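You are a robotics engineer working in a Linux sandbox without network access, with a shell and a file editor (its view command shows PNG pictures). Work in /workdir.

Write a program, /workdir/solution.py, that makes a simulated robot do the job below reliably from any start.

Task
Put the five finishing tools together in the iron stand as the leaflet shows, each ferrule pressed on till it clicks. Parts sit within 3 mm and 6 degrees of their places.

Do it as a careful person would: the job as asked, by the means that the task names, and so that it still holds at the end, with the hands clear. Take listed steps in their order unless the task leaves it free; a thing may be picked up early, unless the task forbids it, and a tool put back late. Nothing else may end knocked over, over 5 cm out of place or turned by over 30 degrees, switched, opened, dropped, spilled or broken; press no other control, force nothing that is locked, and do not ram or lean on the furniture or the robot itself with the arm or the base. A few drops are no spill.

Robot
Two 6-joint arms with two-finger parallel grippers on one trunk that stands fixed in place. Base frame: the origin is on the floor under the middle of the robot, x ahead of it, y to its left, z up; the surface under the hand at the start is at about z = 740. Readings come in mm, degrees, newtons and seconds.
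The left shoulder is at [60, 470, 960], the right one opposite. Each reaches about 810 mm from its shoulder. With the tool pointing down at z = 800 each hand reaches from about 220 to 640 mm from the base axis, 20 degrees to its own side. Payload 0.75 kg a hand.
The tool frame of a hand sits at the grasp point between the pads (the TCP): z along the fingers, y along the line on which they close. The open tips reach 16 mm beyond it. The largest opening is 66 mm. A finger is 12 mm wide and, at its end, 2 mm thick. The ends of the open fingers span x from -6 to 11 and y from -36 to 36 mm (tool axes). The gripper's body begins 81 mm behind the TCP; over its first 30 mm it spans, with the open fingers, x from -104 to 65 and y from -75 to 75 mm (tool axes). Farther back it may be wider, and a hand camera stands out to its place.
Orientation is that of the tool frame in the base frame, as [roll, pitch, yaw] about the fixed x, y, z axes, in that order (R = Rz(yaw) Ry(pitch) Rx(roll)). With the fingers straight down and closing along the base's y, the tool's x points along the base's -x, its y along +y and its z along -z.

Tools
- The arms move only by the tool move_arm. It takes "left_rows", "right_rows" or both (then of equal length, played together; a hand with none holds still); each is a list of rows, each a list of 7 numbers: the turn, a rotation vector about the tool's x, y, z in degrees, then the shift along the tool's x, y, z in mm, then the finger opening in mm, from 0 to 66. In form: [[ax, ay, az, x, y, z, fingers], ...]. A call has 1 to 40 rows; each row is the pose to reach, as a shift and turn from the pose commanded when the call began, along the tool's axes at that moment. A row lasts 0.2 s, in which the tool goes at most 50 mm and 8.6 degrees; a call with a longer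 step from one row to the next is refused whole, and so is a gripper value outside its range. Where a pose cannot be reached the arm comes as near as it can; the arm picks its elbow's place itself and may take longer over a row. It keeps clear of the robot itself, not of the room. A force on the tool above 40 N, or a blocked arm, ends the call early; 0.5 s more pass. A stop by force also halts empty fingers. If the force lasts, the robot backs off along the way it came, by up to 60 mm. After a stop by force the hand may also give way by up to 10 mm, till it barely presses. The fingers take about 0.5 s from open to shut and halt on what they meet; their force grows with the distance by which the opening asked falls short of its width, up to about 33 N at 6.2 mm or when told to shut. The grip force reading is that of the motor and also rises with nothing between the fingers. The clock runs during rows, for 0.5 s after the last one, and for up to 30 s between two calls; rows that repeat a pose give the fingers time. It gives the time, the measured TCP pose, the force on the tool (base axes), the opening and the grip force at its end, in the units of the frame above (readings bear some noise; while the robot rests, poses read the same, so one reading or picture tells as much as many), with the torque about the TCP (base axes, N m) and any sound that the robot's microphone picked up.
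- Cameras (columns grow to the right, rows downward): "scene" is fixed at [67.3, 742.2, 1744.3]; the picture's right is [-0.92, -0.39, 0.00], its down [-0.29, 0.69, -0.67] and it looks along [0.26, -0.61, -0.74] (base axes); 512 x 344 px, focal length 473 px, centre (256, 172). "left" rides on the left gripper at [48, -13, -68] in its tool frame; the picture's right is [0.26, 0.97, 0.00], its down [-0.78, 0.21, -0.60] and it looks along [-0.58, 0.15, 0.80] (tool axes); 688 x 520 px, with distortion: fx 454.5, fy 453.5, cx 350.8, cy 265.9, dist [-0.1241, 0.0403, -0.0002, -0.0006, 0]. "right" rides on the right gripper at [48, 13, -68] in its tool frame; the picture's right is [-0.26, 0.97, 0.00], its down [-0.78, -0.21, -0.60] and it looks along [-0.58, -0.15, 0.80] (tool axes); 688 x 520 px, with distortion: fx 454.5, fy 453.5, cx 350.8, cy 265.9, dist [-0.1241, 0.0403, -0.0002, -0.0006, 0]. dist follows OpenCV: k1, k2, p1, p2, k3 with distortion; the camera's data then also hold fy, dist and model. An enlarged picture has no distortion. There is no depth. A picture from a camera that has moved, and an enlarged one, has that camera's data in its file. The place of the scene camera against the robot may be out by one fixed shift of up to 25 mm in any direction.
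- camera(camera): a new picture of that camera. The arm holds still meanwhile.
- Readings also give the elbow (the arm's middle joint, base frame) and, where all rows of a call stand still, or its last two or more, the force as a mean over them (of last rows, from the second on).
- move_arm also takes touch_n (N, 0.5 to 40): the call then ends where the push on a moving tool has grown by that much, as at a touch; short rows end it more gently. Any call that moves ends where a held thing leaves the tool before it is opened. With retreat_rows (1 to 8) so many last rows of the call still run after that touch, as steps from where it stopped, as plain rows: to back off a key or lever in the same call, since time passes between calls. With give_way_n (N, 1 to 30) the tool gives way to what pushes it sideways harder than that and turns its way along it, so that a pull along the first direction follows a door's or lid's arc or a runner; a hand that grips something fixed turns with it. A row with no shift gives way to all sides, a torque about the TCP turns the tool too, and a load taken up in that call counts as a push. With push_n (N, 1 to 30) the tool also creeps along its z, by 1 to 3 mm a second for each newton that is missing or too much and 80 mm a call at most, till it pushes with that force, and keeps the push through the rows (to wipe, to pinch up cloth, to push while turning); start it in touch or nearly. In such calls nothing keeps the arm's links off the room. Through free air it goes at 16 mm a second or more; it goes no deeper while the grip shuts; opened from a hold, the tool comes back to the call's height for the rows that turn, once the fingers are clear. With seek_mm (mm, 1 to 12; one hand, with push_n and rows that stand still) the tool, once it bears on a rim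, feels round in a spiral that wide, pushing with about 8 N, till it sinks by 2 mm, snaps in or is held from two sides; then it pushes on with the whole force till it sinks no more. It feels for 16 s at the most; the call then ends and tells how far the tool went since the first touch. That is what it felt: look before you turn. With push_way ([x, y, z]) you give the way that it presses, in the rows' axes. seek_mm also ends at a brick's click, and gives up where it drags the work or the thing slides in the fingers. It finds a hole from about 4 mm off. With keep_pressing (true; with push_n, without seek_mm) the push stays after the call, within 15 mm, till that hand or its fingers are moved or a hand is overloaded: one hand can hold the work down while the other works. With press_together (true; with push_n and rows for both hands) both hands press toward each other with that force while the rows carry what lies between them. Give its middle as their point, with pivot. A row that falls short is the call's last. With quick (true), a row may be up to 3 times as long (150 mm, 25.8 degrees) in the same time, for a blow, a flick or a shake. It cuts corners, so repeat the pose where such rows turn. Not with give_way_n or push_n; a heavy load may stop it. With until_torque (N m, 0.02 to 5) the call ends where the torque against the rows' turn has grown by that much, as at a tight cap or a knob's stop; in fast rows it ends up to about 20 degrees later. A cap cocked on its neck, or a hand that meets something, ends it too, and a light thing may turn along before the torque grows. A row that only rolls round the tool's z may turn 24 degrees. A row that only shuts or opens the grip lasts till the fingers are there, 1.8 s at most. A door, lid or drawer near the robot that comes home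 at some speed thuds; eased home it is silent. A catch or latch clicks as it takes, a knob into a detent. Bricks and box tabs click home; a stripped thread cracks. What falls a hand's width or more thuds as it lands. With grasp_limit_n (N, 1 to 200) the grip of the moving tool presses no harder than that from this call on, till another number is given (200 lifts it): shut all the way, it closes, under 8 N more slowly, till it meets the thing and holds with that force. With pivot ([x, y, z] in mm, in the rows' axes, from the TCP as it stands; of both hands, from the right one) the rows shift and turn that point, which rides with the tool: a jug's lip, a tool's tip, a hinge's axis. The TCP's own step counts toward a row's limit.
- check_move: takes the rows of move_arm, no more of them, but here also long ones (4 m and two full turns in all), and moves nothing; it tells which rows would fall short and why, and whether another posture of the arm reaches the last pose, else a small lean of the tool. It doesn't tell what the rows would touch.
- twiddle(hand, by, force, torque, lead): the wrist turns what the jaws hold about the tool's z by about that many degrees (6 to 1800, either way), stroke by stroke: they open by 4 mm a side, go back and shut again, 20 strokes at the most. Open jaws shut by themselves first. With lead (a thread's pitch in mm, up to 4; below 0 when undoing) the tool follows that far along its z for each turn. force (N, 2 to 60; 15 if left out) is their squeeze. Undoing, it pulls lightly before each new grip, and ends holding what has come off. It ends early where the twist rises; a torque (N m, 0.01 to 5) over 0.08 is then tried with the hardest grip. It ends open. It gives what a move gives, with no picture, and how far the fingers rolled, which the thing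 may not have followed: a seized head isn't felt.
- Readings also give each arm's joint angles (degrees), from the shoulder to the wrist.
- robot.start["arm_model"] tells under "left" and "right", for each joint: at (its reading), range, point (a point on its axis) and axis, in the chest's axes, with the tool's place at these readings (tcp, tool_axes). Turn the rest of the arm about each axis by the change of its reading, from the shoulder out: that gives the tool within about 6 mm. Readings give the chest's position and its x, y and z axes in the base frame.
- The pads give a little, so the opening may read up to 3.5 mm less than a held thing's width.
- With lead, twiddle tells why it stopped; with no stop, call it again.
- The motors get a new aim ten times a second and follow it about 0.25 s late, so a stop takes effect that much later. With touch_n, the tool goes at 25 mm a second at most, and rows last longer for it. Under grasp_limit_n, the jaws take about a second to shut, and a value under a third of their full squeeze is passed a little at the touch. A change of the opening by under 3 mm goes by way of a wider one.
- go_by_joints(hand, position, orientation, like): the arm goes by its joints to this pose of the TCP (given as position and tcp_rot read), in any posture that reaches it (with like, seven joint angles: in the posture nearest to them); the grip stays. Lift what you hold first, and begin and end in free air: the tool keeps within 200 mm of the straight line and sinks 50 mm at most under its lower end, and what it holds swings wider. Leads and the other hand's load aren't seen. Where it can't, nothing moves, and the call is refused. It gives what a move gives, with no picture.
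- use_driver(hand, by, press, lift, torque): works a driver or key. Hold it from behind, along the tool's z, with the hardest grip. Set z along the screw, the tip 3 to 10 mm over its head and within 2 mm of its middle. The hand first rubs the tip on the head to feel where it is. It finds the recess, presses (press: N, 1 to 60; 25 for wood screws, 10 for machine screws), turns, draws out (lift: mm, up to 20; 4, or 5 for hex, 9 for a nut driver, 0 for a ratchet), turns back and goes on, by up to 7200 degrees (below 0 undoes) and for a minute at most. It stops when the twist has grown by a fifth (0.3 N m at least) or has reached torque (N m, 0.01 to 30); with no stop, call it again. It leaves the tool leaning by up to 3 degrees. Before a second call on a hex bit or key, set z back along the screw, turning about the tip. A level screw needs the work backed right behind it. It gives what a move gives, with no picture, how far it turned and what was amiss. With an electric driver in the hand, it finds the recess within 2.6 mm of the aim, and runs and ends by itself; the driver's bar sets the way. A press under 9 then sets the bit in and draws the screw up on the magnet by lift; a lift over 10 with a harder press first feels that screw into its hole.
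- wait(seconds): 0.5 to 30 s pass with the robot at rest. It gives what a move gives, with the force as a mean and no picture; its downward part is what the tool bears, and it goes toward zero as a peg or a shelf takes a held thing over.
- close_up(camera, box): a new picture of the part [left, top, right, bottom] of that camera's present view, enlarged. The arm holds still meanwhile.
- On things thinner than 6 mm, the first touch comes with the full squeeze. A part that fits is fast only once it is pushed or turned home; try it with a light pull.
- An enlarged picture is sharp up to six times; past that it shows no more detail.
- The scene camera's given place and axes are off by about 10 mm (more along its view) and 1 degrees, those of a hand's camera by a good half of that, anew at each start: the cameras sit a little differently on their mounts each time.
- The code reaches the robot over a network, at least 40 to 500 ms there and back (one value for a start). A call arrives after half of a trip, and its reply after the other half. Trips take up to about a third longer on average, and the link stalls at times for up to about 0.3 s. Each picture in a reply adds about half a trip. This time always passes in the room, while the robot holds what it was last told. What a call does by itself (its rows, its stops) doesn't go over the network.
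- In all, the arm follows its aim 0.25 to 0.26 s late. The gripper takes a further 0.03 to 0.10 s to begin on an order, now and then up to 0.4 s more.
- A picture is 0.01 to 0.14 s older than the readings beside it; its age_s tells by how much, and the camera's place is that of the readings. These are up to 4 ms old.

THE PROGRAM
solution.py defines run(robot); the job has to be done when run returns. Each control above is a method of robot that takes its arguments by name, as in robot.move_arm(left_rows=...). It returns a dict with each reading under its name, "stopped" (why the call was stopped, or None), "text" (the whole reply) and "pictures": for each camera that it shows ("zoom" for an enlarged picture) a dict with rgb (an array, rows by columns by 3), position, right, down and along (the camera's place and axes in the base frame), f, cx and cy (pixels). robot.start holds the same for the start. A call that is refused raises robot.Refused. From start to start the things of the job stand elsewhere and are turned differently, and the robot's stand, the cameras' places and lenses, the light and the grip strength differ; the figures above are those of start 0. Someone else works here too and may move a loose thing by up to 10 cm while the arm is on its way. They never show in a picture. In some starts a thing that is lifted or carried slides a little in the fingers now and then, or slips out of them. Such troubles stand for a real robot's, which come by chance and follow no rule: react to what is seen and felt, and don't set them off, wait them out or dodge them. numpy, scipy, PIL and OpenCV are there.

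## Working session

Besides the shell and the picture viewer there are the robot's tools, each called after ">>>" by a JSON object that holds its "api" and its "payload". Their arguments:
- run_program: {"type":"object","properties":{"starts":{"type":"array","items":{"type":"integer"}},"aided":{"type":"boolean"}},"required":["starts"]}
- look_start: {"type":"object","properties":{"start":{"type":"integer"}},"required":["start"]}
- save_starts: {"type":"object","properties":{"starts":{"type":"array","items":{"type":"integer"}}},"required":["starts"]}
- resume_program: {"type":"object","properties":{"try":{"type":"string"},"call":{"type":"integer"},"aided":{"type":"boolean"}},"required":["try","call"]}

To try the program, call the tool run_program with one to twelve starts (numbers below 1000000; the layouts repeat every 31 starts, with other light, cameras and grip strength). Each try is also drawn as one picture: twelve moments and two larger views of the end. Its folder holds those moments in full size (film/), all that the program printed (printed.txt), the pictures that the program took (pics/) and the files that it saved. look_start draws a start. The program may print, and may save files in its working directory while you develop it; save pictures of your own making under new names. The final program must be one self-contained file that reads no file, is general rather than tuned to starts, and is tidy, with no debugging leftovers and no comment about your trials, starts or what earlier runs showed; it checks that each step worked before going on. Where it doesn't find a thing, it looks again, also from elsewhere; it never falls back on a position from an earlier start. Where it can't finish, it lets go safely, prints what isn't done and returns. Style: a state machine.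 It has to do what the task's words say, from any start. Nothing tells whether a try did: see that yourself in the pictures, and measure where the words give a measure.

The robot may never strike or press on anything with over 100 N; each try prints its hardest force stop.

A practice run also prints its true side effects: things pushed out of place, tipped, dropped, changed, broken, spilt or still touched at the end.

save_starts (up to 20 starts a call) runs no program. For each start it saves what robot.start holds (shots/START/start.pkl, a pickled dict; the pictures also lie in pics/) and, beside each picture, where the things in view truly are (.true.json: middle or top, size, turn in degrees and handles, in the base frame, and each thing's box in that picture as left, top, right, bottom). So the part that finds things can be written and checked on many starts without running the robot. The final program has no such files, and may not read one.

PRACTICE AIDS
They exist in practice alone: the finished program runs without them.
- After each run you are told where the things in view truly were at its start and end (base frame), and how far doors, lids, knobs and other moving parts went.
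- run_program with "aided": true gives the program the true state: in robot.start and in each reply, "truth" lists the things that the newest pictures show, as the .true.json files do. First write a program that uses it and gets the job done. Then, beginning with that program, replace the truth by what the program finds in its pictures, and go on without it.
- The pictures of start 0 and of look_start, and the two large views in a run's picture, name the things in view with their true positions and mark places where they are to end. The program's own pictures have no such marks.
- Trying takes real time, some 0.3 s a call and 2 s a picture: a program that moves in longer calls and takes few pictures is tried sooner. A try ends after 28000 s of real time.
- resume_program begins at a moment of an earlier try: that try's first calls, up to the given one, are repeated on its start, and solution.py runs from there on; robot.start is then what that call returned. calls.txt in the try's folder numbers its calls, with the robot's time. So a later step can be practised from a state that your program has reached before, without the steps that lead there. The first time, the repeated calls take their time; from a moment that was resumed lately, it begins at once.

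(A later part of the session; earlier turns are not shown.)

View /workdir/tmp/a.png

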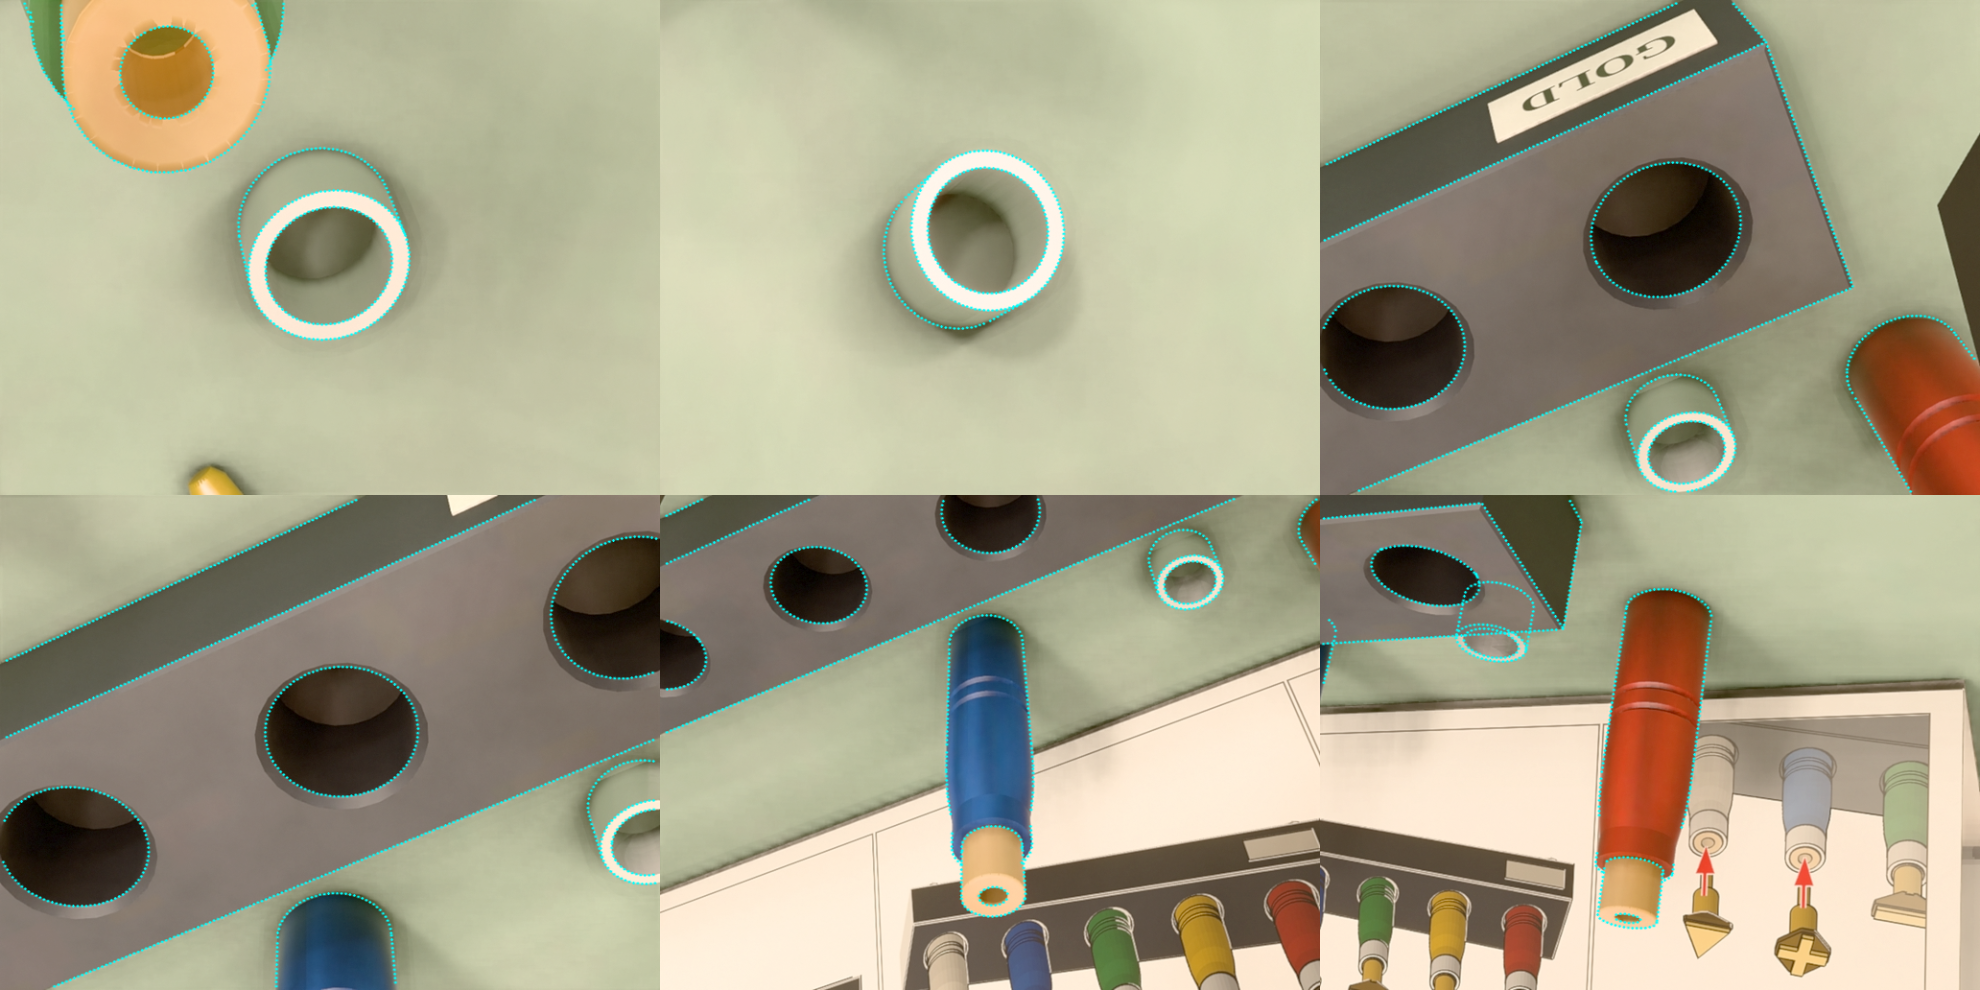

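```bash
cd /workdir; ls -la . src dev runs | head -100
```

```text
.:
total 44
drwxr-xr-x  9 agent agent 4096 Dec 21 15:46 .
drwxr-xr-x 22 root  root  4096 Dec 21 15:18 ..
drwxr-xr-x  3 agent agent 4096 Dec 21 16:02 dev
drwxr-xr-x  2 agent agent 4096 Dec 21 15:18 pics
drwxr-xr-x  9 agent agent 4096 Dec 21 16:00 runs
drwxr-xr-x 42 agent agent 4096 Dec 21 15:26 shots
-rw-r--r--  1 agent agent 1045 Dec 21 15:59 solution.py
drwxr-xr-x  2 agent agent 4096 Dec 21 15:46 src
drwxr-xr-x  3 agent agent 4096 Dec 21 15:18 start0
drwxr-xr-x  2 agent agent 4096 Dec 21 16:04 tmp

dev:
total 124
drwxr-xr-x 3 agent agent  4096 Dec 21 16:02 .
drwxr-xr-x 9 agent agent  4096 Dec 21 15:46 ..
drwxr-xr-x 2 agent agent  4096 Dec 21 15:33 __pycache__
-rw-r--r-- 1 agent agent  5713 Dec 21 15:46 ba.py
-rw-r--r-- 1 agent agent  3672 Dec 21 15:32 base.py
-rw-r--r-- 1 agent agent  1526 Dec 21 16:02 cal0.py
-rw-r--r-- 1 agent agent  1129 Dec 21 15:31 kin0.py
-rw-r--r-- 1 agent agent 76099 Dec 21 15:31 layouts.pkl
-rw-r--r-- 1 agent agent   693 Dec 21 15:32 mont.py
-rw-r--r-- 1 agent agent  4525 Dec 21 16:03 shapes_p.py
-rw-r--r-- 1 agent agent  1581 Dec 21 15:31 stats.py

runs:
total 36
drwxr-xr-x 9 agent agent 4096 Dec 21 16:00 .
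drwxr-xr-x 9 agent agent 4096 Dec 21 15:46 ..
drwxr-xr-x 4 agent agent 4096 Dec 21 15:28 003_start0
drwxr-xr-x 4 agent agent 4096 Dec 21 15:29 004_start2
drwxr-xr-x 4 agent agent 4096 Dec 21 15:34 005_start0
drwxr-xr-x 4 agent agent 4096 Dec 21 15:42 006_start0
drwxr-xr-x 4 agent agent 4096 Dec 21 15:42 006_start18
drwxr-xr-x 4 agent agent 4096 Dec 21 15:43 006_start7
drwxr-xr-x 4 agent agent 4096 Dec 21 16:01 007_start0

src:
total 24
drwxr-xr-x 2 agent agent 4096 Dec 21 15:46 .
drwxr-xr-x 9 agent agent 4096 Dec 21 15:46 ..
-rw-r--r-- 1 agent agent 2214 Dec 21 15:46 a_math.py
-rw-r--r-- 1 agent agent 3792 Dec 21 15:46 b_shape.py
-rw-r--r-- 1 agent agent 4551 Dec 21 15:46 c_view.py
```

```bash
cd /workdir; cat src/a_math.py src/b_shape.py src/c_view.py
```

```text
import itertools

import cv2
import numpy as np
from scipy.spatial import ConvexHull

DEG = np.pi / 180
UP = np.array([0.0, 0.0, 1.0])
TABLE = 740.0


# ---------------------------------------------------------------------------------------------------------------------
# Rigid motions (4 x 4 matrices, mm and radians)
# ---------------------------------------------------------------------------------------------------------------------

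def rot(vector):
    return cv2.Rodrigues(np.asarray(vector, float).reshape(3))[0]


def rotvec(R):
    angle = np.arccos(np.clip((np.trace(R) - 1) / 2, -1, 1))
    if angle > 3.0:
        return cv2.Rodrigues(np.ascontiguousarray(R))[0].ravel()
    return np.array([R[2, 1] - R[1, 2], R[0, 2] - R[2, 0], R[1, 0] - R[0, 1]]) / (2 * np.sinc(angle / np.pi))


def rx(a):
    c, s = np.cos(a), np.sin(a)
    return np.array([[1, 0, 0], [0, c, -s], [0, s, c]])


def ry(a):
    c, s = np.cos(a), np.sin(a)
    return np.array([[c, 0, s], [0, 1, 0], [-s, 0, c]])


def rz(a):
    c, s = np.cos(a), np.sin(a)
    return np.array([[c, -s, 0], [s, c, 0], [0, 0, 1]])


def pose(R=None, p=(0, 0, 0)):
    T = np.eye(4)
    if R is not None:
        T[:3, :3] = R
    T[:3, 3] = p
    return T


def inv(T):
    return pose(T[:3, :3].T, -T[:3, :3].T @ T[:3, 3])


def apply(T, points):
    return np.asarray(points, float) @ T[:3, :3].T + T[:3, 3]


def shifted(T, shift):
    return pose(T[:3, :3], T[:3, 3] + shift)


def nudged(T, step):
    """T shifted by step[:3] and turned about its own origin by step[3:], both in the axes of its parent."""
    return pose(rot(step[3:]) @ T[:3, :3], T[:3, 3] + step[:3])


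def gap(A, B):
    """The step that nudges A onto B."""
    return np.r_[B[:3, 3] - A[:3, 3], rotvec(B[:3, :3] @ A[:3, :3].T)]


def norm(v):
    return np.linalg.norm(v, axis=-1)


def unit(v):
    return v / np.maximum(norm(v), 1e-12)[..., None]


def wrap(angle, period=2 * np.pi):
    return (angle + period / 2) % period - period / 2


def heading(v):
    return np.arctan2(v[1], v[0])


def turn_onto(a, b):
    """The least rotation that takes direction a to direction b."""
    axis = np.cross(a, b)
    return rot(unit(axis) * np.arctan2(norm(axis), a @ b))
# ---------------------------------------------------------------------------------------------------------------------
# Shapes: the edges that a camera sees, and convex hulls that hide things and bump into things
# ---------------------------------------------------------------------------------------------------------------------

def circle(radius, count=32):
    a = np.arange(count) * 2 * np.pi / count
    return radius * np.c_[np.cos(a), np.sin(a)]


def rectangle(length, width):
    return np.array([[1, -1], [1, 1], [-1, 1], [-1, -1]]) * [length / 2, width / 2]


def level(outline, z):
    return np.c_[outline, np.full(len(outline), float(z))]


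def hull_planes(points):
    planes = ConvexHull(points).equations
    return planes[np.unique(np.round(planes, 4), axis=0, return_index=True)[1]]


class Shape:
    def __init__(self):
        self.edges = np.zeros((0, 13))      # start, end, the normals of the two faces, 1 for a crease that shows
        self.hulls = []
        self.corners = np.zeros((0, 3))

    def add_edges(self, start, end, face1, face2, crease):
        rows = np.c_[start, end, face1, face2, np.broadcast_to(crease, len(start))]
        for row in rows[norm(end - start) > 1e-6]:
            cuts = np.linspace(row[:3], row[3:6], int(norm(row[3:6] - row[:3]) / 12) + 2)
            self.edges = np.r_[self.edges, np.c_[cuts[:-1], cuts[1:], np.tile(row[6:], (len(cuts) - 1, 1))]]

    def loft(self, rings, creases=(), caps=(-1, 1), upright_creases=False):
        """A skin through rings of equally many points; caps gives the facing of its two flat ends."""
        rings = np.array(rings)
        ahead = np.roll(rings, -1, 1)
        faces = unit(np.cross(ahead[1:] - rings[:-1], rings[1:] - ahead[:-1]))
        ends = [np.tile(UP * c, (rings.shape[1], 1)) for c in caps]
        bands = [ends[0], *faces, ends[1]]
        for i, ring in enumerate(rings):
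            self.add_edges(ring, ahead[i], bands[i], bands[i + 1], i in creases)
        for i, face in enumerate(faces):
            self.add_edges(rings[i], rings[i + 1], face, np.roll(face, 1, 0), upright_creases)
        return self

    def turned(self, profile, creases=(), caps=(-1, 1), centre=(0, 0)):
        return self.loft([level(circle(r) + centre, z) for r, z in profile], creases, caps)

    def solid(self, *rings):
        points = np.concatenate(rings)
        self.hulls.append(hull_planes(points))
        self.corners = np.r_[self.corners, points]
        self.middle = (self.corners.min(0) + self.corners.max(0)) / 2
        self.radius = norm(self.corners - self.middle).max()
        return self

    def turned_solid(self, profile):
        return self.solid(*[level(circle(r, 16), z) for r, z in profile])

    def hides(self, eye, points, grow):
        """Which of the points (shape frame) lie behind or inside the shape, grown by so many mm."""
        hidden = np.zeros(len(points), bool)
        rays = points - eye
        nearest = eye + rays * np.clip(rays @ (self.middle - eye) / (rays ** 2).sum(1), 0, 1)[:, None]
        near = np.flatnonzero(norm(nearest - self.middle) < self.radius + abs(grow))
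        for planes in self.hulls if len(near) else ():
            rate = rays[near] @ planes[:, :3].T
            cross = (grow - planes[:, :3] @ eye - planes[:, 3]) / np.where(abs(rate) < 1e-9, 1e-9, rate)
            enter = np.where(rate < 0, cross, 0).max(1)
            leave = np.where(rate >= 0, cross, 1).min(1)
            hidden[near] |= (enter < leave) & (enter < 1) & (leave > 0)
        return hidden

    def distance(self, points):
        """A lower bound of the distance of points (shape frame) from the shape; negative inside."""
        return np.min([(points @ planes[:, :3].T + planes[:, 3]).max(-1) for planes in self.hulls], axis=0)
# ---------------------------------------------------------------------------------------------------------------------
# Pictures
# ---------------------------------------------------------------------------------------------------------------------

def sample(image, pixels):
    """The image's values at an array of (column, row) positions."""
    flat = np.ascontiguousarray(pixels, np.float32).reshape(-1, 2)
    count = len(flat)
    grid = np.r_[flat, np.zeros((-count % 256, 2), np.float32)].reshape(-1, 256, 2)
    values = cv2.remap(image, grid, None, cv2.INTER_LINEAR, borderMode=cv2.BORDER_REPLICATE)
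    return values.reshape(-1, *image.shape[2:])[:count].reshape(*pixels.shape[:-1], *image.shape[2:])


class Picture:
    """An image with its lens. The camera's frame has x to the right, y down and z along the view."""

    def __init__(self, data):
        self.rgb = np.ascontiguousarray(data["rgb"])
        self.size = np.array(self.rgb.shape[1::-1])
        self.focal = np.array([data["f"], data.get("fy", data["f"])])
        self.centre = np.array([data["cx"], data["cy"]]) - 0.5
        self.dist = np.array(data.get("dist", np.zeros(5)), float)
        u, _, v = np.linalg.svd(np.c_[data["right"], data["down"], data["along"]])
        self.given = pose(u @ v, data["position"])
        self.tone = np.sqrt(cv2.GaussianBlur(self.rgb.astype(np.float32), (0, 0), 0.7) + 6) * 16

    def project(self, points):
        flat = points[..., :2] / np.maximum(points[..., 2:], 1.0)
        x, y = flat[..., 0], flat[..., 1]
        k1, k2, p1, p2, _ = self.dist
        r2 = x * x + y * y
        gain = 1 + k1 * r2 + k2 * r2 * r2
        bent = np.stack([x * gain + 2 * p1 * x * y + p2 * (r2 + 2 * x * x),
                         y * gain + 2 * p2 * x * y + p1 * (r2 + 2 * y * y)], -1)
        return bent * self.focal + self.centre

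    def rays(self, pixels):
        pixels = np.asarray(pixels, float)
        rays = np.concatenate([(pixels - self.centre) / self.focal, np.ones((*pixels.shape[:-1], 1))], -1)
        for _ in range(6):
            rays[..., :2] += (pixels - self.project(rays)) / self.focal
        return unit(rays)

    def inside(self, pixels, border=3):
        return ((pixels > border) & (pixels < self.size - 1 - border)).all(-1)

    def outline(self, shape, T, spacing):
        """Points on the edges that show of a shape at pose T (camera frame): (shape frame), pixels, pixel normals."""
        eye = inv(T)[:3, 3]
        e = shape.edges
        facing1, facing2 = (((eye - e[:, :3]) * e[:, k:k + 3]).sum(1) > 0 for k in (6, 9))
        e = e[(facing1 != facing2) | (facing1 & (e[:, 12] > 0))]
        a, b = apply(T, e[:, :3]), apply(T, e[:, 3:6])
        ua, ub = self.project(a), self.project(b)
        length = norm(ub - ua) * (np.minimum(a[:, 2], b[:, 2]) > 15) * (self.inside(ua, -60) | self.inside(ub, -60))
        ends = np.cumsum(length)
        marks = np.arange(spacing / 2, ends[-1] if len(e) else 0, spacing)
        i = np.searchsorted(ends, marks)
        points = e[i, 3:6] + ((ends[i] - marks) / length[i])[:, None] * (e[i, :3] - e[i, 3:6])
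        pixels = self.project(apply(T, points))
        normals = unit(ub[i] - ua[i])[:, ::-1] * [1, -1]
        outward = self.project(apply(T, points + 0.2 * (e[i, 6:9] + e[i, 9:12]))) - pixels
        normals *= np.where((outward * normals).sum(1) < 0, -1, 1)[:, None]
        keep = self.inside(pixels) & ~shape.hides(eye, points, -0.25)
        return points[keep], pixels[keep], normals[keep]

    def edge_profile(self, pixels, normals, reach):
        """How strongly the colour changes at each whole step from -reach to reach along the normals."""
        steps = np.arange(-reach - 1, reach + 2)[None, :, None] * normals[:, None]
        along = normals[:, None, ::-1] * [1, -1]
        line = sum(sample(self.tone, pixels[:, None] + steps + k * along) for k in (-1.2, 0, 1.2)) / 3
        return norm(line[:, 2:] - line[:, :-2]) / 2

    def edge_candidates(self, pixels, normals, reach, count=4):
        """The strongest edges near each pixel: their offsets along the normal, and their strengths."""
        s = self.edge_profile(pixels, normals, reach)
        left, mid, right = s[:, :-2], s[:, 1:-1], s[:, 2:]
        peaks = np.where((mid > left) & (mid >= right), mid, 0)
        offsets = np.arange(1 - reach, reach) + 0.5 * (right - left) / np.maximum(2 * mid - left - right, 1e-3)
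        best = np.argsort(-peaks, 1)[:, :count]
        return np.take_along_axis(offsets, best, 1), np.take_along_axis(peaks, best, 1)
```

```bash
cd /workdir; cat dev/base.py dev/shapes_p.py dev/ba.py dev/cal0.py
```

```text
import numpy as np, pickle, cv2
from scipy.spatial.transform import Rotation as Rot
def Rm(rpy): return Rot.from_euler('xyz',rpy,degrees=True).as_matrix()
def Rx(a): return Rot.from_euler('x',a,degrees=True).as_matrix()
def Ry(a): return Rot.from_euler('y',a,degrees=True).as_matrix()
def Rz(a): return Rot.from_euler('z',a,degrees=True).as_matrix()
DOWN=Rm([180,0,180])
class Simple:
    def __init__(s,robot):
        s.robot=robot; st=robot.start
        s.cmd={h:(np.array(st[h+'_position']),Rm(st[h+'_tcp_rot'])) for h in('left','right')}
        s.g={h:min(66,max(0,st[h+'_grip_width'])) for h in ('left','right')}
        s.last=st
    def go(s,h,p,R=None,g=None,step=40,hold=0,**kw):
        p0,R0=s.cmd[h]
        if R is None: R=R0
        if g is None: g=s.g[h]
        s.g[h]=g
        rv=Rot.from_matrix(R0.T@R).as_rotvec(degrees=True); d=R0.T@(np.array(p)-p0)
        n=int(max(np.linalg.norm(rv)/7,np.linalg.norm(d)/step))+1
        rows=[[*(rv*k/n),*(d*k/n),g] for k in range(1,n+1)]
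        rows+=[rows[-1]]*hold
        r=s.robot.move_arm(**{h+'_rows':[[float(x) for x in q] for q in rows]},**kw); s.cmd[h]=(np.array(p,float),R)
        s.last=r
        return r
def brief(r,h):
    return f"t={r['time']} p={r[h+'_position']} rot={r[h+'_tcp_rot']} F={r[h+'_ft_force']} T={r[h+'_ft_torque']} w={r[h+'_grip_width']} gf={r[h+'_grasp_force']} q={r[h+'_joint angles']} stop={r['stopped']}"
def project(pic,P):
    P=np.atleast_2d(P)-pic['position']
    c=np.stack([P@pic['right'],P@pic['down'],P@pic['along']],1)
    x=c[:,:2]/c[:,2:]
    if 'dist' in pic:
        k1,k2,p1,p2,k3=pic['dist']; r2=(x**2).sum(1); a,b=x[:,0],x[:,1]
        g=1+k1*r2+k2*r2**2+k3*r2**3
        x=np.stack([a*g+2*p1*a*b+p2*(r2+2*a*a),b*g+p1*(r2+2*b*b)+2*p2*a*b],1)
    return np.stack([x[:,0]*pic['f']+pic['cx'],x[:,1]*pic.get('fy',pic['f'])+pic['cy']],1)
SH={'left':np.array([60.,470,960]),'right':np.array([60.,-470,960])}
SG={'left':-1,'right':1}
LO=np.array([-175,-104,2,-175,-105,-175.]);HI=np.array([175,70,178,175,126,175.])
def q6(r,h): q=r[h+'_joint angles']; return np.array([q[0],q[1],*q[3:]])
def fk(h,q):
    s=SG[h]
    R=Rz(s*q[0])@Ry(q[1]); p=SH[h]+R@[59.55,0,300]
    R=R@Ry(q[2]); p=p+R@[0,0,300]
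    R=R@Rz(s*q[3])@Ry(q[4])@Rz(s*q[5]); p=p+R@[0,0,199.73]
    return p,R
def ik(h,p,R):
    s=SG[h]; w=np.array(p)-R[:,2]*199.73-SH[h]
    a=np.degrees(np.arctan2(w[1],w[0])); r=np.hypot(w[0],w[1]); d=np.hypot(r,w[2])
    U=np.hypot(59.55,300); off=np.degrees(np.arctan2(59.55,300))
    c=(d*d-U*U-300**2)/(2*U*300)
    if abs(c)>1: return None
    e=np.degrees(np.arccos(c))
    up=np.degrees(np.arctan2(r,w[2])-np.arctan2(300*np.sin(np.radians(e)),U+300*c))
    q2=up-off; q3=e+off
    M=(Rz(a)@Ry(q2+q3)).T@R
    b=np.degrees(np.arccos(np.clip(M[2,2],-1,1)))
    q4=np.degrees(np.arctan2(M[1,2],M[0,2])); q7=np.degrees(np.arctan2(M[2,1],-M[2,0]))
    return np.array([s*a,q2,q3,s*q4,b,s*q7])
def tool(h,p,tilt,az=0,roll=0):
    d=np.array(p)-SH[h]; a=np.degrees(np.arctan2(d[1],d[0]))+az
    return Rz(a)@Ry(-tilt)@DOWN@Rz(roll)
CAMP={'left':np.array([48,-13,-68.]),'right':np.array([48,13,-68.])}
CAMA={'left':np.array([-.58,.15,.8]),'right':np.array([-.58,-.15,.8])}
def look(h,target,dist,tilt,az=0,roll=0):
    R=tool(h,target,tilt,az,roll)
    return np.array(target)-R@(CAMP[h]+dist*CAMA[h]),R
def zoomat(robot,h,pic,P,half):
    u=project(pic,P)[0]; z=(np.array(P)-pic['position'])@pic['along']; r=max(half*pic['f']/z,43)
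    H,W=pic['rgb'].shape[:2]
    b=[u[0]-r*4/3,u[1]-r,u[0]+r*4/3,u[1]+r]
    dx=max(0,-b[0])-max(0,b[2]-W); dy=max(0,-b[1])-max(0,b[3]-H)
    return robot.close_up(camera=h,box=[int(b[0]+dx),int(b[1]+dy),int(b[2]+dx),int(b[3]+dy)])
# parametric shapes, for measuring
exec(open('/workdir/src/a_math.py').read()); exec(open('/workdir/src/b_shape.py').read())
P0=dict(pitch=48,hr=12.7,hc=1.4,hcz=1.4,sc=1.0,sl=250,sw=48,sfoot=1.5,
  Hb=11,Hbz=1.5,Hr=12,H1=12,H2=11.6,H3=10.5,H4=9.7,Hs=76.5,Ht=7.5,Hh=3.3,Htop=90,
  Fr=9.75,Fi=7.8,Fh=13.5,
  tr=3,tl=20,sr=6,sz=38,fz=45,pz=48,top=51,f0=6,grow=1.0,
  starR=13,starI=5.2,starP=14,ringR=12,ringI=7,ringP=12.6,barL=15,barW=2.7,barPL=16,barPW=6.5,crossL=12,crossW=2.8,crossPL=13,crossPW=3.5,triR=13.9,triP=15,
  bl=200,bw=40,bh=28,bp=40,br=3.6)
def stand(p):
    s=Shape(); c=p['sc']; L,W=p['sl'],p['sw']
    rings=[level(rectangle(L,W),p['sfoot']),level(rectangle(L,W),34-c),level(rectangle(L-2*c,W-2*c),34)]
    s.loft(rings,creases=(1,),upright_creases=False).solid(*rings)
    for i in range(5):
        s.turned([(p['hr']+p['hc'],34),(p['hr'],34-p['hcz']),(p['hr'],34-p['hcz']-.01)],creases=(1,),caps=(1,1),centre=((i-2)*p['pitch'],0))
    e=s.edges; keep=~((abs(e[:,0])<L/2-5)&(abs(e[:,1])<W/2-5)&(np.minimum(e[:,2],e[:,5])<34-p['hcz']-.005)); s.edges=e[keep]
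    s.hulls=[hull_planes(np.r_[rings[0],level(rectangle(L,W),34-p['hcz']-.3)])]
    return s
def handle(p):
    body=[(p['Hb'],0),(p['Hr'],p['Hbz']),(p['Hr'],44),(p['H1'],52),(p['H2'],60),(p['H3'],67),(p['H4'],71),(p['H4'],p['Hs'])]
    ten=[(p['Ht'],p['Hs']),(p['Ht'],p['Htop'])]
    return Shape().turned(body+ten+[(p['Hh'],p['Htop'])],creases=(8,10),caps=(-1,1)).turned_solid(body).turned_solid(ten)
def ferrule(p):
    return Shape().turned([(p['Fi'],0),(p['Fr'],0),(p['Fr'],p['Fh']),(p['Fi'],p['Fh'])],creases=(0,1,2,3)).turned_solid([(p['Fr'],0),(p['Fr'],p['Fh'])])
def poly(r,n,a0=90): return circle(r,n)@rz(a0*DEG)[:2,:2].T
def crosspts(l,w): return np.concatenate([np.array([[l,-w],[l,w],[w,w]])@rz(k*np.pi/2)[:2,:2].T for k in range(4)])
def head(kind,p):
    s=Shape(); t=p['tr']
    tang=[(t*.38,t*.08),(t*.71,t*.29),(t*.92,t*.62),(t,t),(t,p['tl'])]; sh=[(p['sr'],p['tl']),(p['sr'],p['sz'])]
    s.turned(tang+sh,creases=(4,5,6)).turned_solid(tang).turned_solid(sh)
    if kind=='star':
        motif=np.stack([poly(p['starR'],5),poly(p['starI'],5,126)],1).reshape(-1,2); plate=poly(p['starP'],5)
    if kind=='ring': motif=circle(p['ringR']); plate=circle(p['ringP'],32)
    if kind=='bar': motif=rectangle(2*p['barL'],2*p['barW']); plate=rectangle(2*p['barPL'],2*p['barPW'])
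    if kind=='cross': motif=crosspts(p['crossL'],p['crossW']); plate=crosspts(p['crossPL'],p['crossPW']).reshape(4,3,2)[:,:2].reshape(-1,2)
    if kind=='triangle': motif=poly(p['triR'],3); plate=poly(p['triP'],3)
    base=plate*p['f0']/norm(plate).max() if kind!='bar' else rectangle(2*p.get('barB',5),2*p.get('barBW',5))
    if kind=='triangle': base=poly(p.get('triB',7),3)
    rings=[level(base,p['sz']),level(plate,p['fz']),level(plate,p['pz'])]
    s.loft(rings,creases=(2,)).solid(*rings)
    rings=[level(motif,p['pz']),level(motif,p['top'])]
    s.loft(rings,creases=(0,1) if kind!='ring' else (0,1),upright_creases=False)
    if kind=='ring':
        s.turned([(p['ringI'],p['top']),(p['ringI'],p['top']-.01)],creases=(0,),caps=(1,1))
    if kind in('star','cross'):
        n=len(motif)
        if kind=='star':
            for k in range(5): s.solid(*[level(np.r_[motif[[2*k,(2*k+3)%10,(2*k+7)%10]]],z) for z in(p['pz'],p['top'])])
        else:
            for a,b in((p['crossL'],p['crossW']),(p['crossW'],p['crossL'])): s.solid(*[level(rectangle(2*a,2*b),z) for z in(p['pz'],p['top'])])
    else: s.solid(*rings)
    return s
def block(p):
    s=Shape(); rings=[level(rectangle(p['bl'],p['bw']),z) for z in(0,p['bh'])]
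    s.loft(rings,creases=(1,)).solid(*rings)
    for i in range(5): s.turned([(p['br'],p['bh']),(p['br']-.01,p['bh'])],creases=(0,),caps=(1,1),centre=((i-2)*p['bp'],0))
    return s
P0.update(pitch=50,bl=174,bw=44,bh=27,bp=35.5,br=3.4,hr=12.25,hc=1.25,sfoot=2.8,Hb=10.5,Hr=11.75,H1=11.75,H2=11.3,H3=10.3,H4=9.85,Ht=7.5,Hh=3.15,
  gxa=-2.5,gxb=7.5,gzt=16,gy0=0.3,gt0=1.5,gxc=-24,gxd=28,gy1=5.5,gy2=26.5)
def finger(p,side=1):
    sec=lambda xa,xb,ya,yb,z: level(np.array([[xb,ya],[xb,yb],[xa,yb],[xa,ya]]) if side>0 else np.array([[xb,-yb],[xb,-ya],[xa,-ya],[xa,-yb]]),z)
    f=(p['gzt']+22)/(p['gzt']+35); mix=lambda a,b:a+(b-a)*f
    rings=[sec(mix(p['gxa'],p['gxc']),mix(p['gxb'],p['gxd']),mix(p['gy0'],p['gy1']),mix(p['gy0']+p['gt0'],p['gy2']),-22),sec(p['gxa'],p['gxb'],p['gy0'],p['gy0']+p['gt0'],p['gzt'])]
    s=Shape().loft(rings).solid(*rings); s.edges=s.edges[np.maximum(s.edges[:,2],s.edges[:,5])>-21.9]
    return s
# offline bundle adjustment with free camera poses and free shape parameters
import sys,pickle; sys.path.insert(0,'/workdir/dev')
from shapes_p import *
from mont import mont
exec(open('/workdir/src/c_view.py').read())
np.set_printoptions(precision=2,suppress=True,linewidth=200,sign=' ')
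def make(kind,p):
    return {'stand':stand,'handle':handle,'ferrule':ferrule,'block':block}[kind](p) if kind in('stand','handle','ferrule','block') else head(kind,p)
def draw(pic,items,scale=1):
    im=cv2.resize((255*(pic.rgb/255.)**.7).astype(np.uint8),None,fx=scale,fy=scale,interpolation=cv2.INTER_CUBIC)
    for sh,T in items:
        X,u,n=pic.outline(sh,T,3/scale*1.5)
        for a in u: cv2.circle(im,tuple(int(v) for v in np.round(((a+.5)*scale-.5)*8)),6,(0,255,255),-1,cv2.LINE_AA,3)
    return im
def visible(pic,cam,objs,k,spacing):
    sh,T=objs[k]; Tc=inv(cam)@T
    X,u,n=pic.outline(sh,Tc,spacing)
    if len(X)==0: return X,u,n
    W=apply(T,X); keep=np.ones(len(X),bool)
    for j,(s2,T2) in enumerate(objs):
        if j!=k: I=inv(T2); keep&=~s2.hides(apply(I,cam[:3,3]),apply(I,W),1.0)
    if hasattr(pic,'mask'): keep&=sample(pic.mask,u)<.1
    return X[keep],u[keep],n[keep]
def jac(pic,cam,T,X,n):
    W=apply(T,X); C=apply(inv(cam),W); f=pic.focal[0]
    g=np.c_[n*f/C[:,2:],-(n*C[:,:2]).sum(1)*f/C[:,2]**2]@cam[:3,:3].T
    return np.c_[g,np.cross(W-T[:3,3],g)],-np.c_[g,np.cross(W-cam[:3,3],g)]
def match(pic,u,n,sig):
    off,st=pic.edge_candidates(u,n,int(3*sig+3))
    sc=np.log(st+1e-3)-off**2/(2*(1.5*sig)**2); b=sc.argmax(1)[:,None]
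    r=np.take_along_axis(off,b,1)[:,0]; s=np.take_along_axis(st,b,1)[:,0]
    w=np.clip((s-1.5)/4,0,1)/(1+(r/sig)**2)**2
    return r,w
def shift_search(pic,u,n,reach):
    t=cv2.GaussianBlur(pic.tone,(0,0),1.0); gx=cv2.Sobel(t,-1,1,0)/8; gy=cv2.Sobel(t,-1,0,1)/8
    S=np.zeros((2*reach+1,)*2,np.float32); b=np.round(np.arctan2(n[:,1],n[:,0])/np.pi*8).astype(int)%8
    m=np.sqrt((gx**2+gy**2).sum(2))
    for k in range(8):
        a=k*np.pi/8; d=norm(gx*np.cos(a)+gy*np.sin(a)); r=np.pad((d/(m+1e-3))**4*m/(m+4),reach)
        for x,y in np.round(u[b==k]).astype(int): S+=r[y:y+2*reach+1,x:x+2*reach+1]
    S=cv2.GaussianBlur(S,(0,0),1.5); y,x=np.unravel_index(S.argmax(),S.shape)
    return np.array([x-reach,y-reach]),S.max()/len(u)
def align_cam(pic,cam,objs,reach=50):
    best=None
    for roll in np.arange(-6,6.1,1.5):
      for dz in (0,):
        c=cam@pose(rz(roll*DEG))
        v=[visible(pic,c,objs,k,6) for k in range(len(objs))]; u=np.concatenate([a[1] for a in v]); n=np.concatenate([a[2] for a in v])
        d,s=shift_search(pic,u,n,reach)
        if best is None or s>best[0]:
            m=u.mean(0); best=(s,c@pose(turn_onto(pic.rays(m+d),pic.rays(m))))
    return best[1],best[0]
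def bundle(pics,cams,kinds,Ts,osig,p,free=(),sigs=(4,3,2,1.5,1,1),csig=(10,.1),cams0=None,spacing=5,verbose=True):
    cams=list(cams); Ts=list(Ts); p=dict(p); cams0=cams0 or list(cams); T0=list(Ts); p0=dict(p)
    nc,no=len(cams),len(Ts); N=6*nc+6*no+len(free)
    for sig in sigs:
        sh={k:make(k,p) for k in set(kinds)}
        dsh={}
        for f in free:
            for k in set(kinds):
                s2=make(k,{**p,f:p[f]+.002})
                if s2.edges.shape==sh[k].edges.shape and abs(s2.edges[:,:6]-sh[k].edges[:,:6]).max()>0: dsh[f,k]=(s2.edges[:,:6]-sh[k].edges[:,:6])/.002
        objs=[(sh[k],T) for k,T in zip(kinds,Ts)]
        H=np.zeros((N,N)); g=np.zeros(N); stat=[]
        for i,(pic,cam) in enumerate(zip(pics,cams)):
            rs=[];ws=[]
            for k in range(no):
                X,u,n=visible(pic,cam,objs,k,spacing)
                if len(X)<3: continue
                zf=max(1,pic.focal[0]/1200) if sig>1.2 else 1
                r,w=match(pic,u,n,sig*zf); Jo,Jc=jac(pic,cam,Ts[k],X,n); J=np.zeros((len(X),N))
                J[:,6*i:6*i+6]=Jc; J[:,6*nc+6*k:6*nc+6*k+6]=Jo
                if any((f,kinds[k]) in dsh for f in free):
                    e=sh[kinds[k]].edges; d=e[:,3:6]-e[:,:3]; t=np.clip(((X[:,None]-e[:,:3])*d).sum(2)/(d*d).sum(1),0,1)
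                    j=norm(e[:,:3]+t[...,None]*d-X[:,None]).argmin(1); t=t[np.arange(len(X)),j][:,None]
                    for m,f in enumerate(free):
                        if (f,kinds[k]) in dsh:
                            D=dsh[f,kinds[k]][j]; J[:,6*nc+6*no+m]=(((D[:,:3]*(1-t)+D[:,3:]*t)@Ts[k][:3,:3].T)*Jo[:,:3]).sum(1)
                H+=J.T@(J*(w/(sig*zf)**2)[:,None]); g+=J.T@(w*r/(sig*zf)**2); rs.append(r); ws.append(w)
            r=np.concatenate(rs); w=np.concatenate(ws); stat.append((w.mean(),np.sqrt((w*r*r).sum()/w.sum())))
        ps=np.concatenate([np.repeat(csig,3)]*nc+list(osig)+[np.full(len(free),2.)])
        e=np.concatenate([gap(c,c0) for c,c0 in zip(cams,cams0)]+[gap(T,t0) for T,t0 in zip(Ts,T0)]+[np.array([p0[f]-p[f] for f in free])])
        H+=np.diag(1/ps**2); g+=e/ps**2; d=np.linalg.solve(H,g)
        cams=[nudged(c,d[6*i:6*i+6]) for i,c in enumerate(cams)]; Ts=[nudged(T,d[6*nc+6*k:6*nc+6*k+6]) for k,T in enumerate(Ts)]
        for m,f in enumerate(free): p[f]+=d[6*nc+6*no+m]
    C=np.sqrt(np.diag(np.linalg.inv(H)))
    if verbose and free: print({f:(round(float(p[f]),2),round(float(C[6*nc+6*no+m]),2)) for m,f in enumerate(free)})
    return cams,Ts,p,np.array(stat),C
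def truth_objs(s):
    L=pickle.load(open('/workdir/dev/layouts.pkl','rb'))[s%31]; kinds=[];Ts=[];sg=[]
    for o in L:
        n=o['name']; c=o['centre']
        k='stand' if 'stand' in n else 'handle' if 'handle' in n else 'ferrule' if n=='ferrule' else None
        if k: kinds.append(k); Ts.append(pose(rz(o['yaw']*DEG),[c[0],c[1],740])); sg.append(np.array([.3,.3,.01,1e-4,1e-4,.005 if k=='stand' else 1e-4]))
    return kinds,Ts,sg
# true tool and camera poses for start 0, from the offline calibration
import sys; sys.path.insert(0,'/workdir/dev')
from ba import *
import base as B
def fkc(h,q,c):
    s=B.SG[h]; q=(np.array(q)+c[:6])*DEG
    T=pose(rot([c[9]*DEG,c[10]*DEG,0])@rz(s*q[0])@ry(q[1]),B.SH[h]+c[6:9])@pose(ry(q[2]),[59.55,0,300])
    return T@pose(rz(s*q[3])@ry(q[4])@rz(s*q[5]),[0,0,300])@pose(None,[0,0,199.73])
def camc(h,q,M,c): return fkc(h,q,c)@nudged(M,np.r_[c[11:14],c[14:17]*DEG])
def solve(h,D):
    from scipy.optimize import least_squares
    M=inv(D[0]['tcp'])@D[0]['given']; qs=[B.ik(h,d['tcp'][:3,3],d['tcp'][:3,:3]) for d in D]
    Ms=np.array([gap(M,inv(d['tcp'])@d['given']) for d in D]); M=nudged(M,Ms.mean(0))
    sg=np.array([1,1,1,3,3,3,5,5,1,.5,.5,6,6,6,.5,.5,.5])
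    f=lambda c: np.r_[np.concatenate([gap(camc(h,q,M,c),d['cam'])*np.repeat([1/.3,1/(.06*DEG)],3) for q,d in zip(qs,D)]),c/sg]
    return M,least_squares(f,np.zeros(17),loss='soft_l1').x
import os
if not os.path.exists('/workdir/tmp/cal0.pkl'):
    data=pickle.load(open('/workdir/tmp/cal006.pkl','rb'))
    pickle.dump({k:solve(k[1],D) for k,D in data.items()},open('/workdir/tmp/cal0.pkl','wb'))
CAL=pickle.load(open('/workdir/tmp/cal0.pkl','rb'))
def tool_true(r,h,s=0): return fkc(h,B.ik(h,r[h+'_position'],B.Rm(r[h+'_tcp_rot'])),CAL[s,h][1])
def mount_true(h,s=0): M,c=CAL[s,h]; return nudged(M,np.r_[c[11:14],c[14:17]*DEG])
def cam_true(pic,h,s=0):
    T=pic.given@inv(CAL[s,h][0]); return fkc(h,B.ik(h,T[:3,3],T[:3,:3]),CAL[s,h][1])@mount_true(h,s)
```

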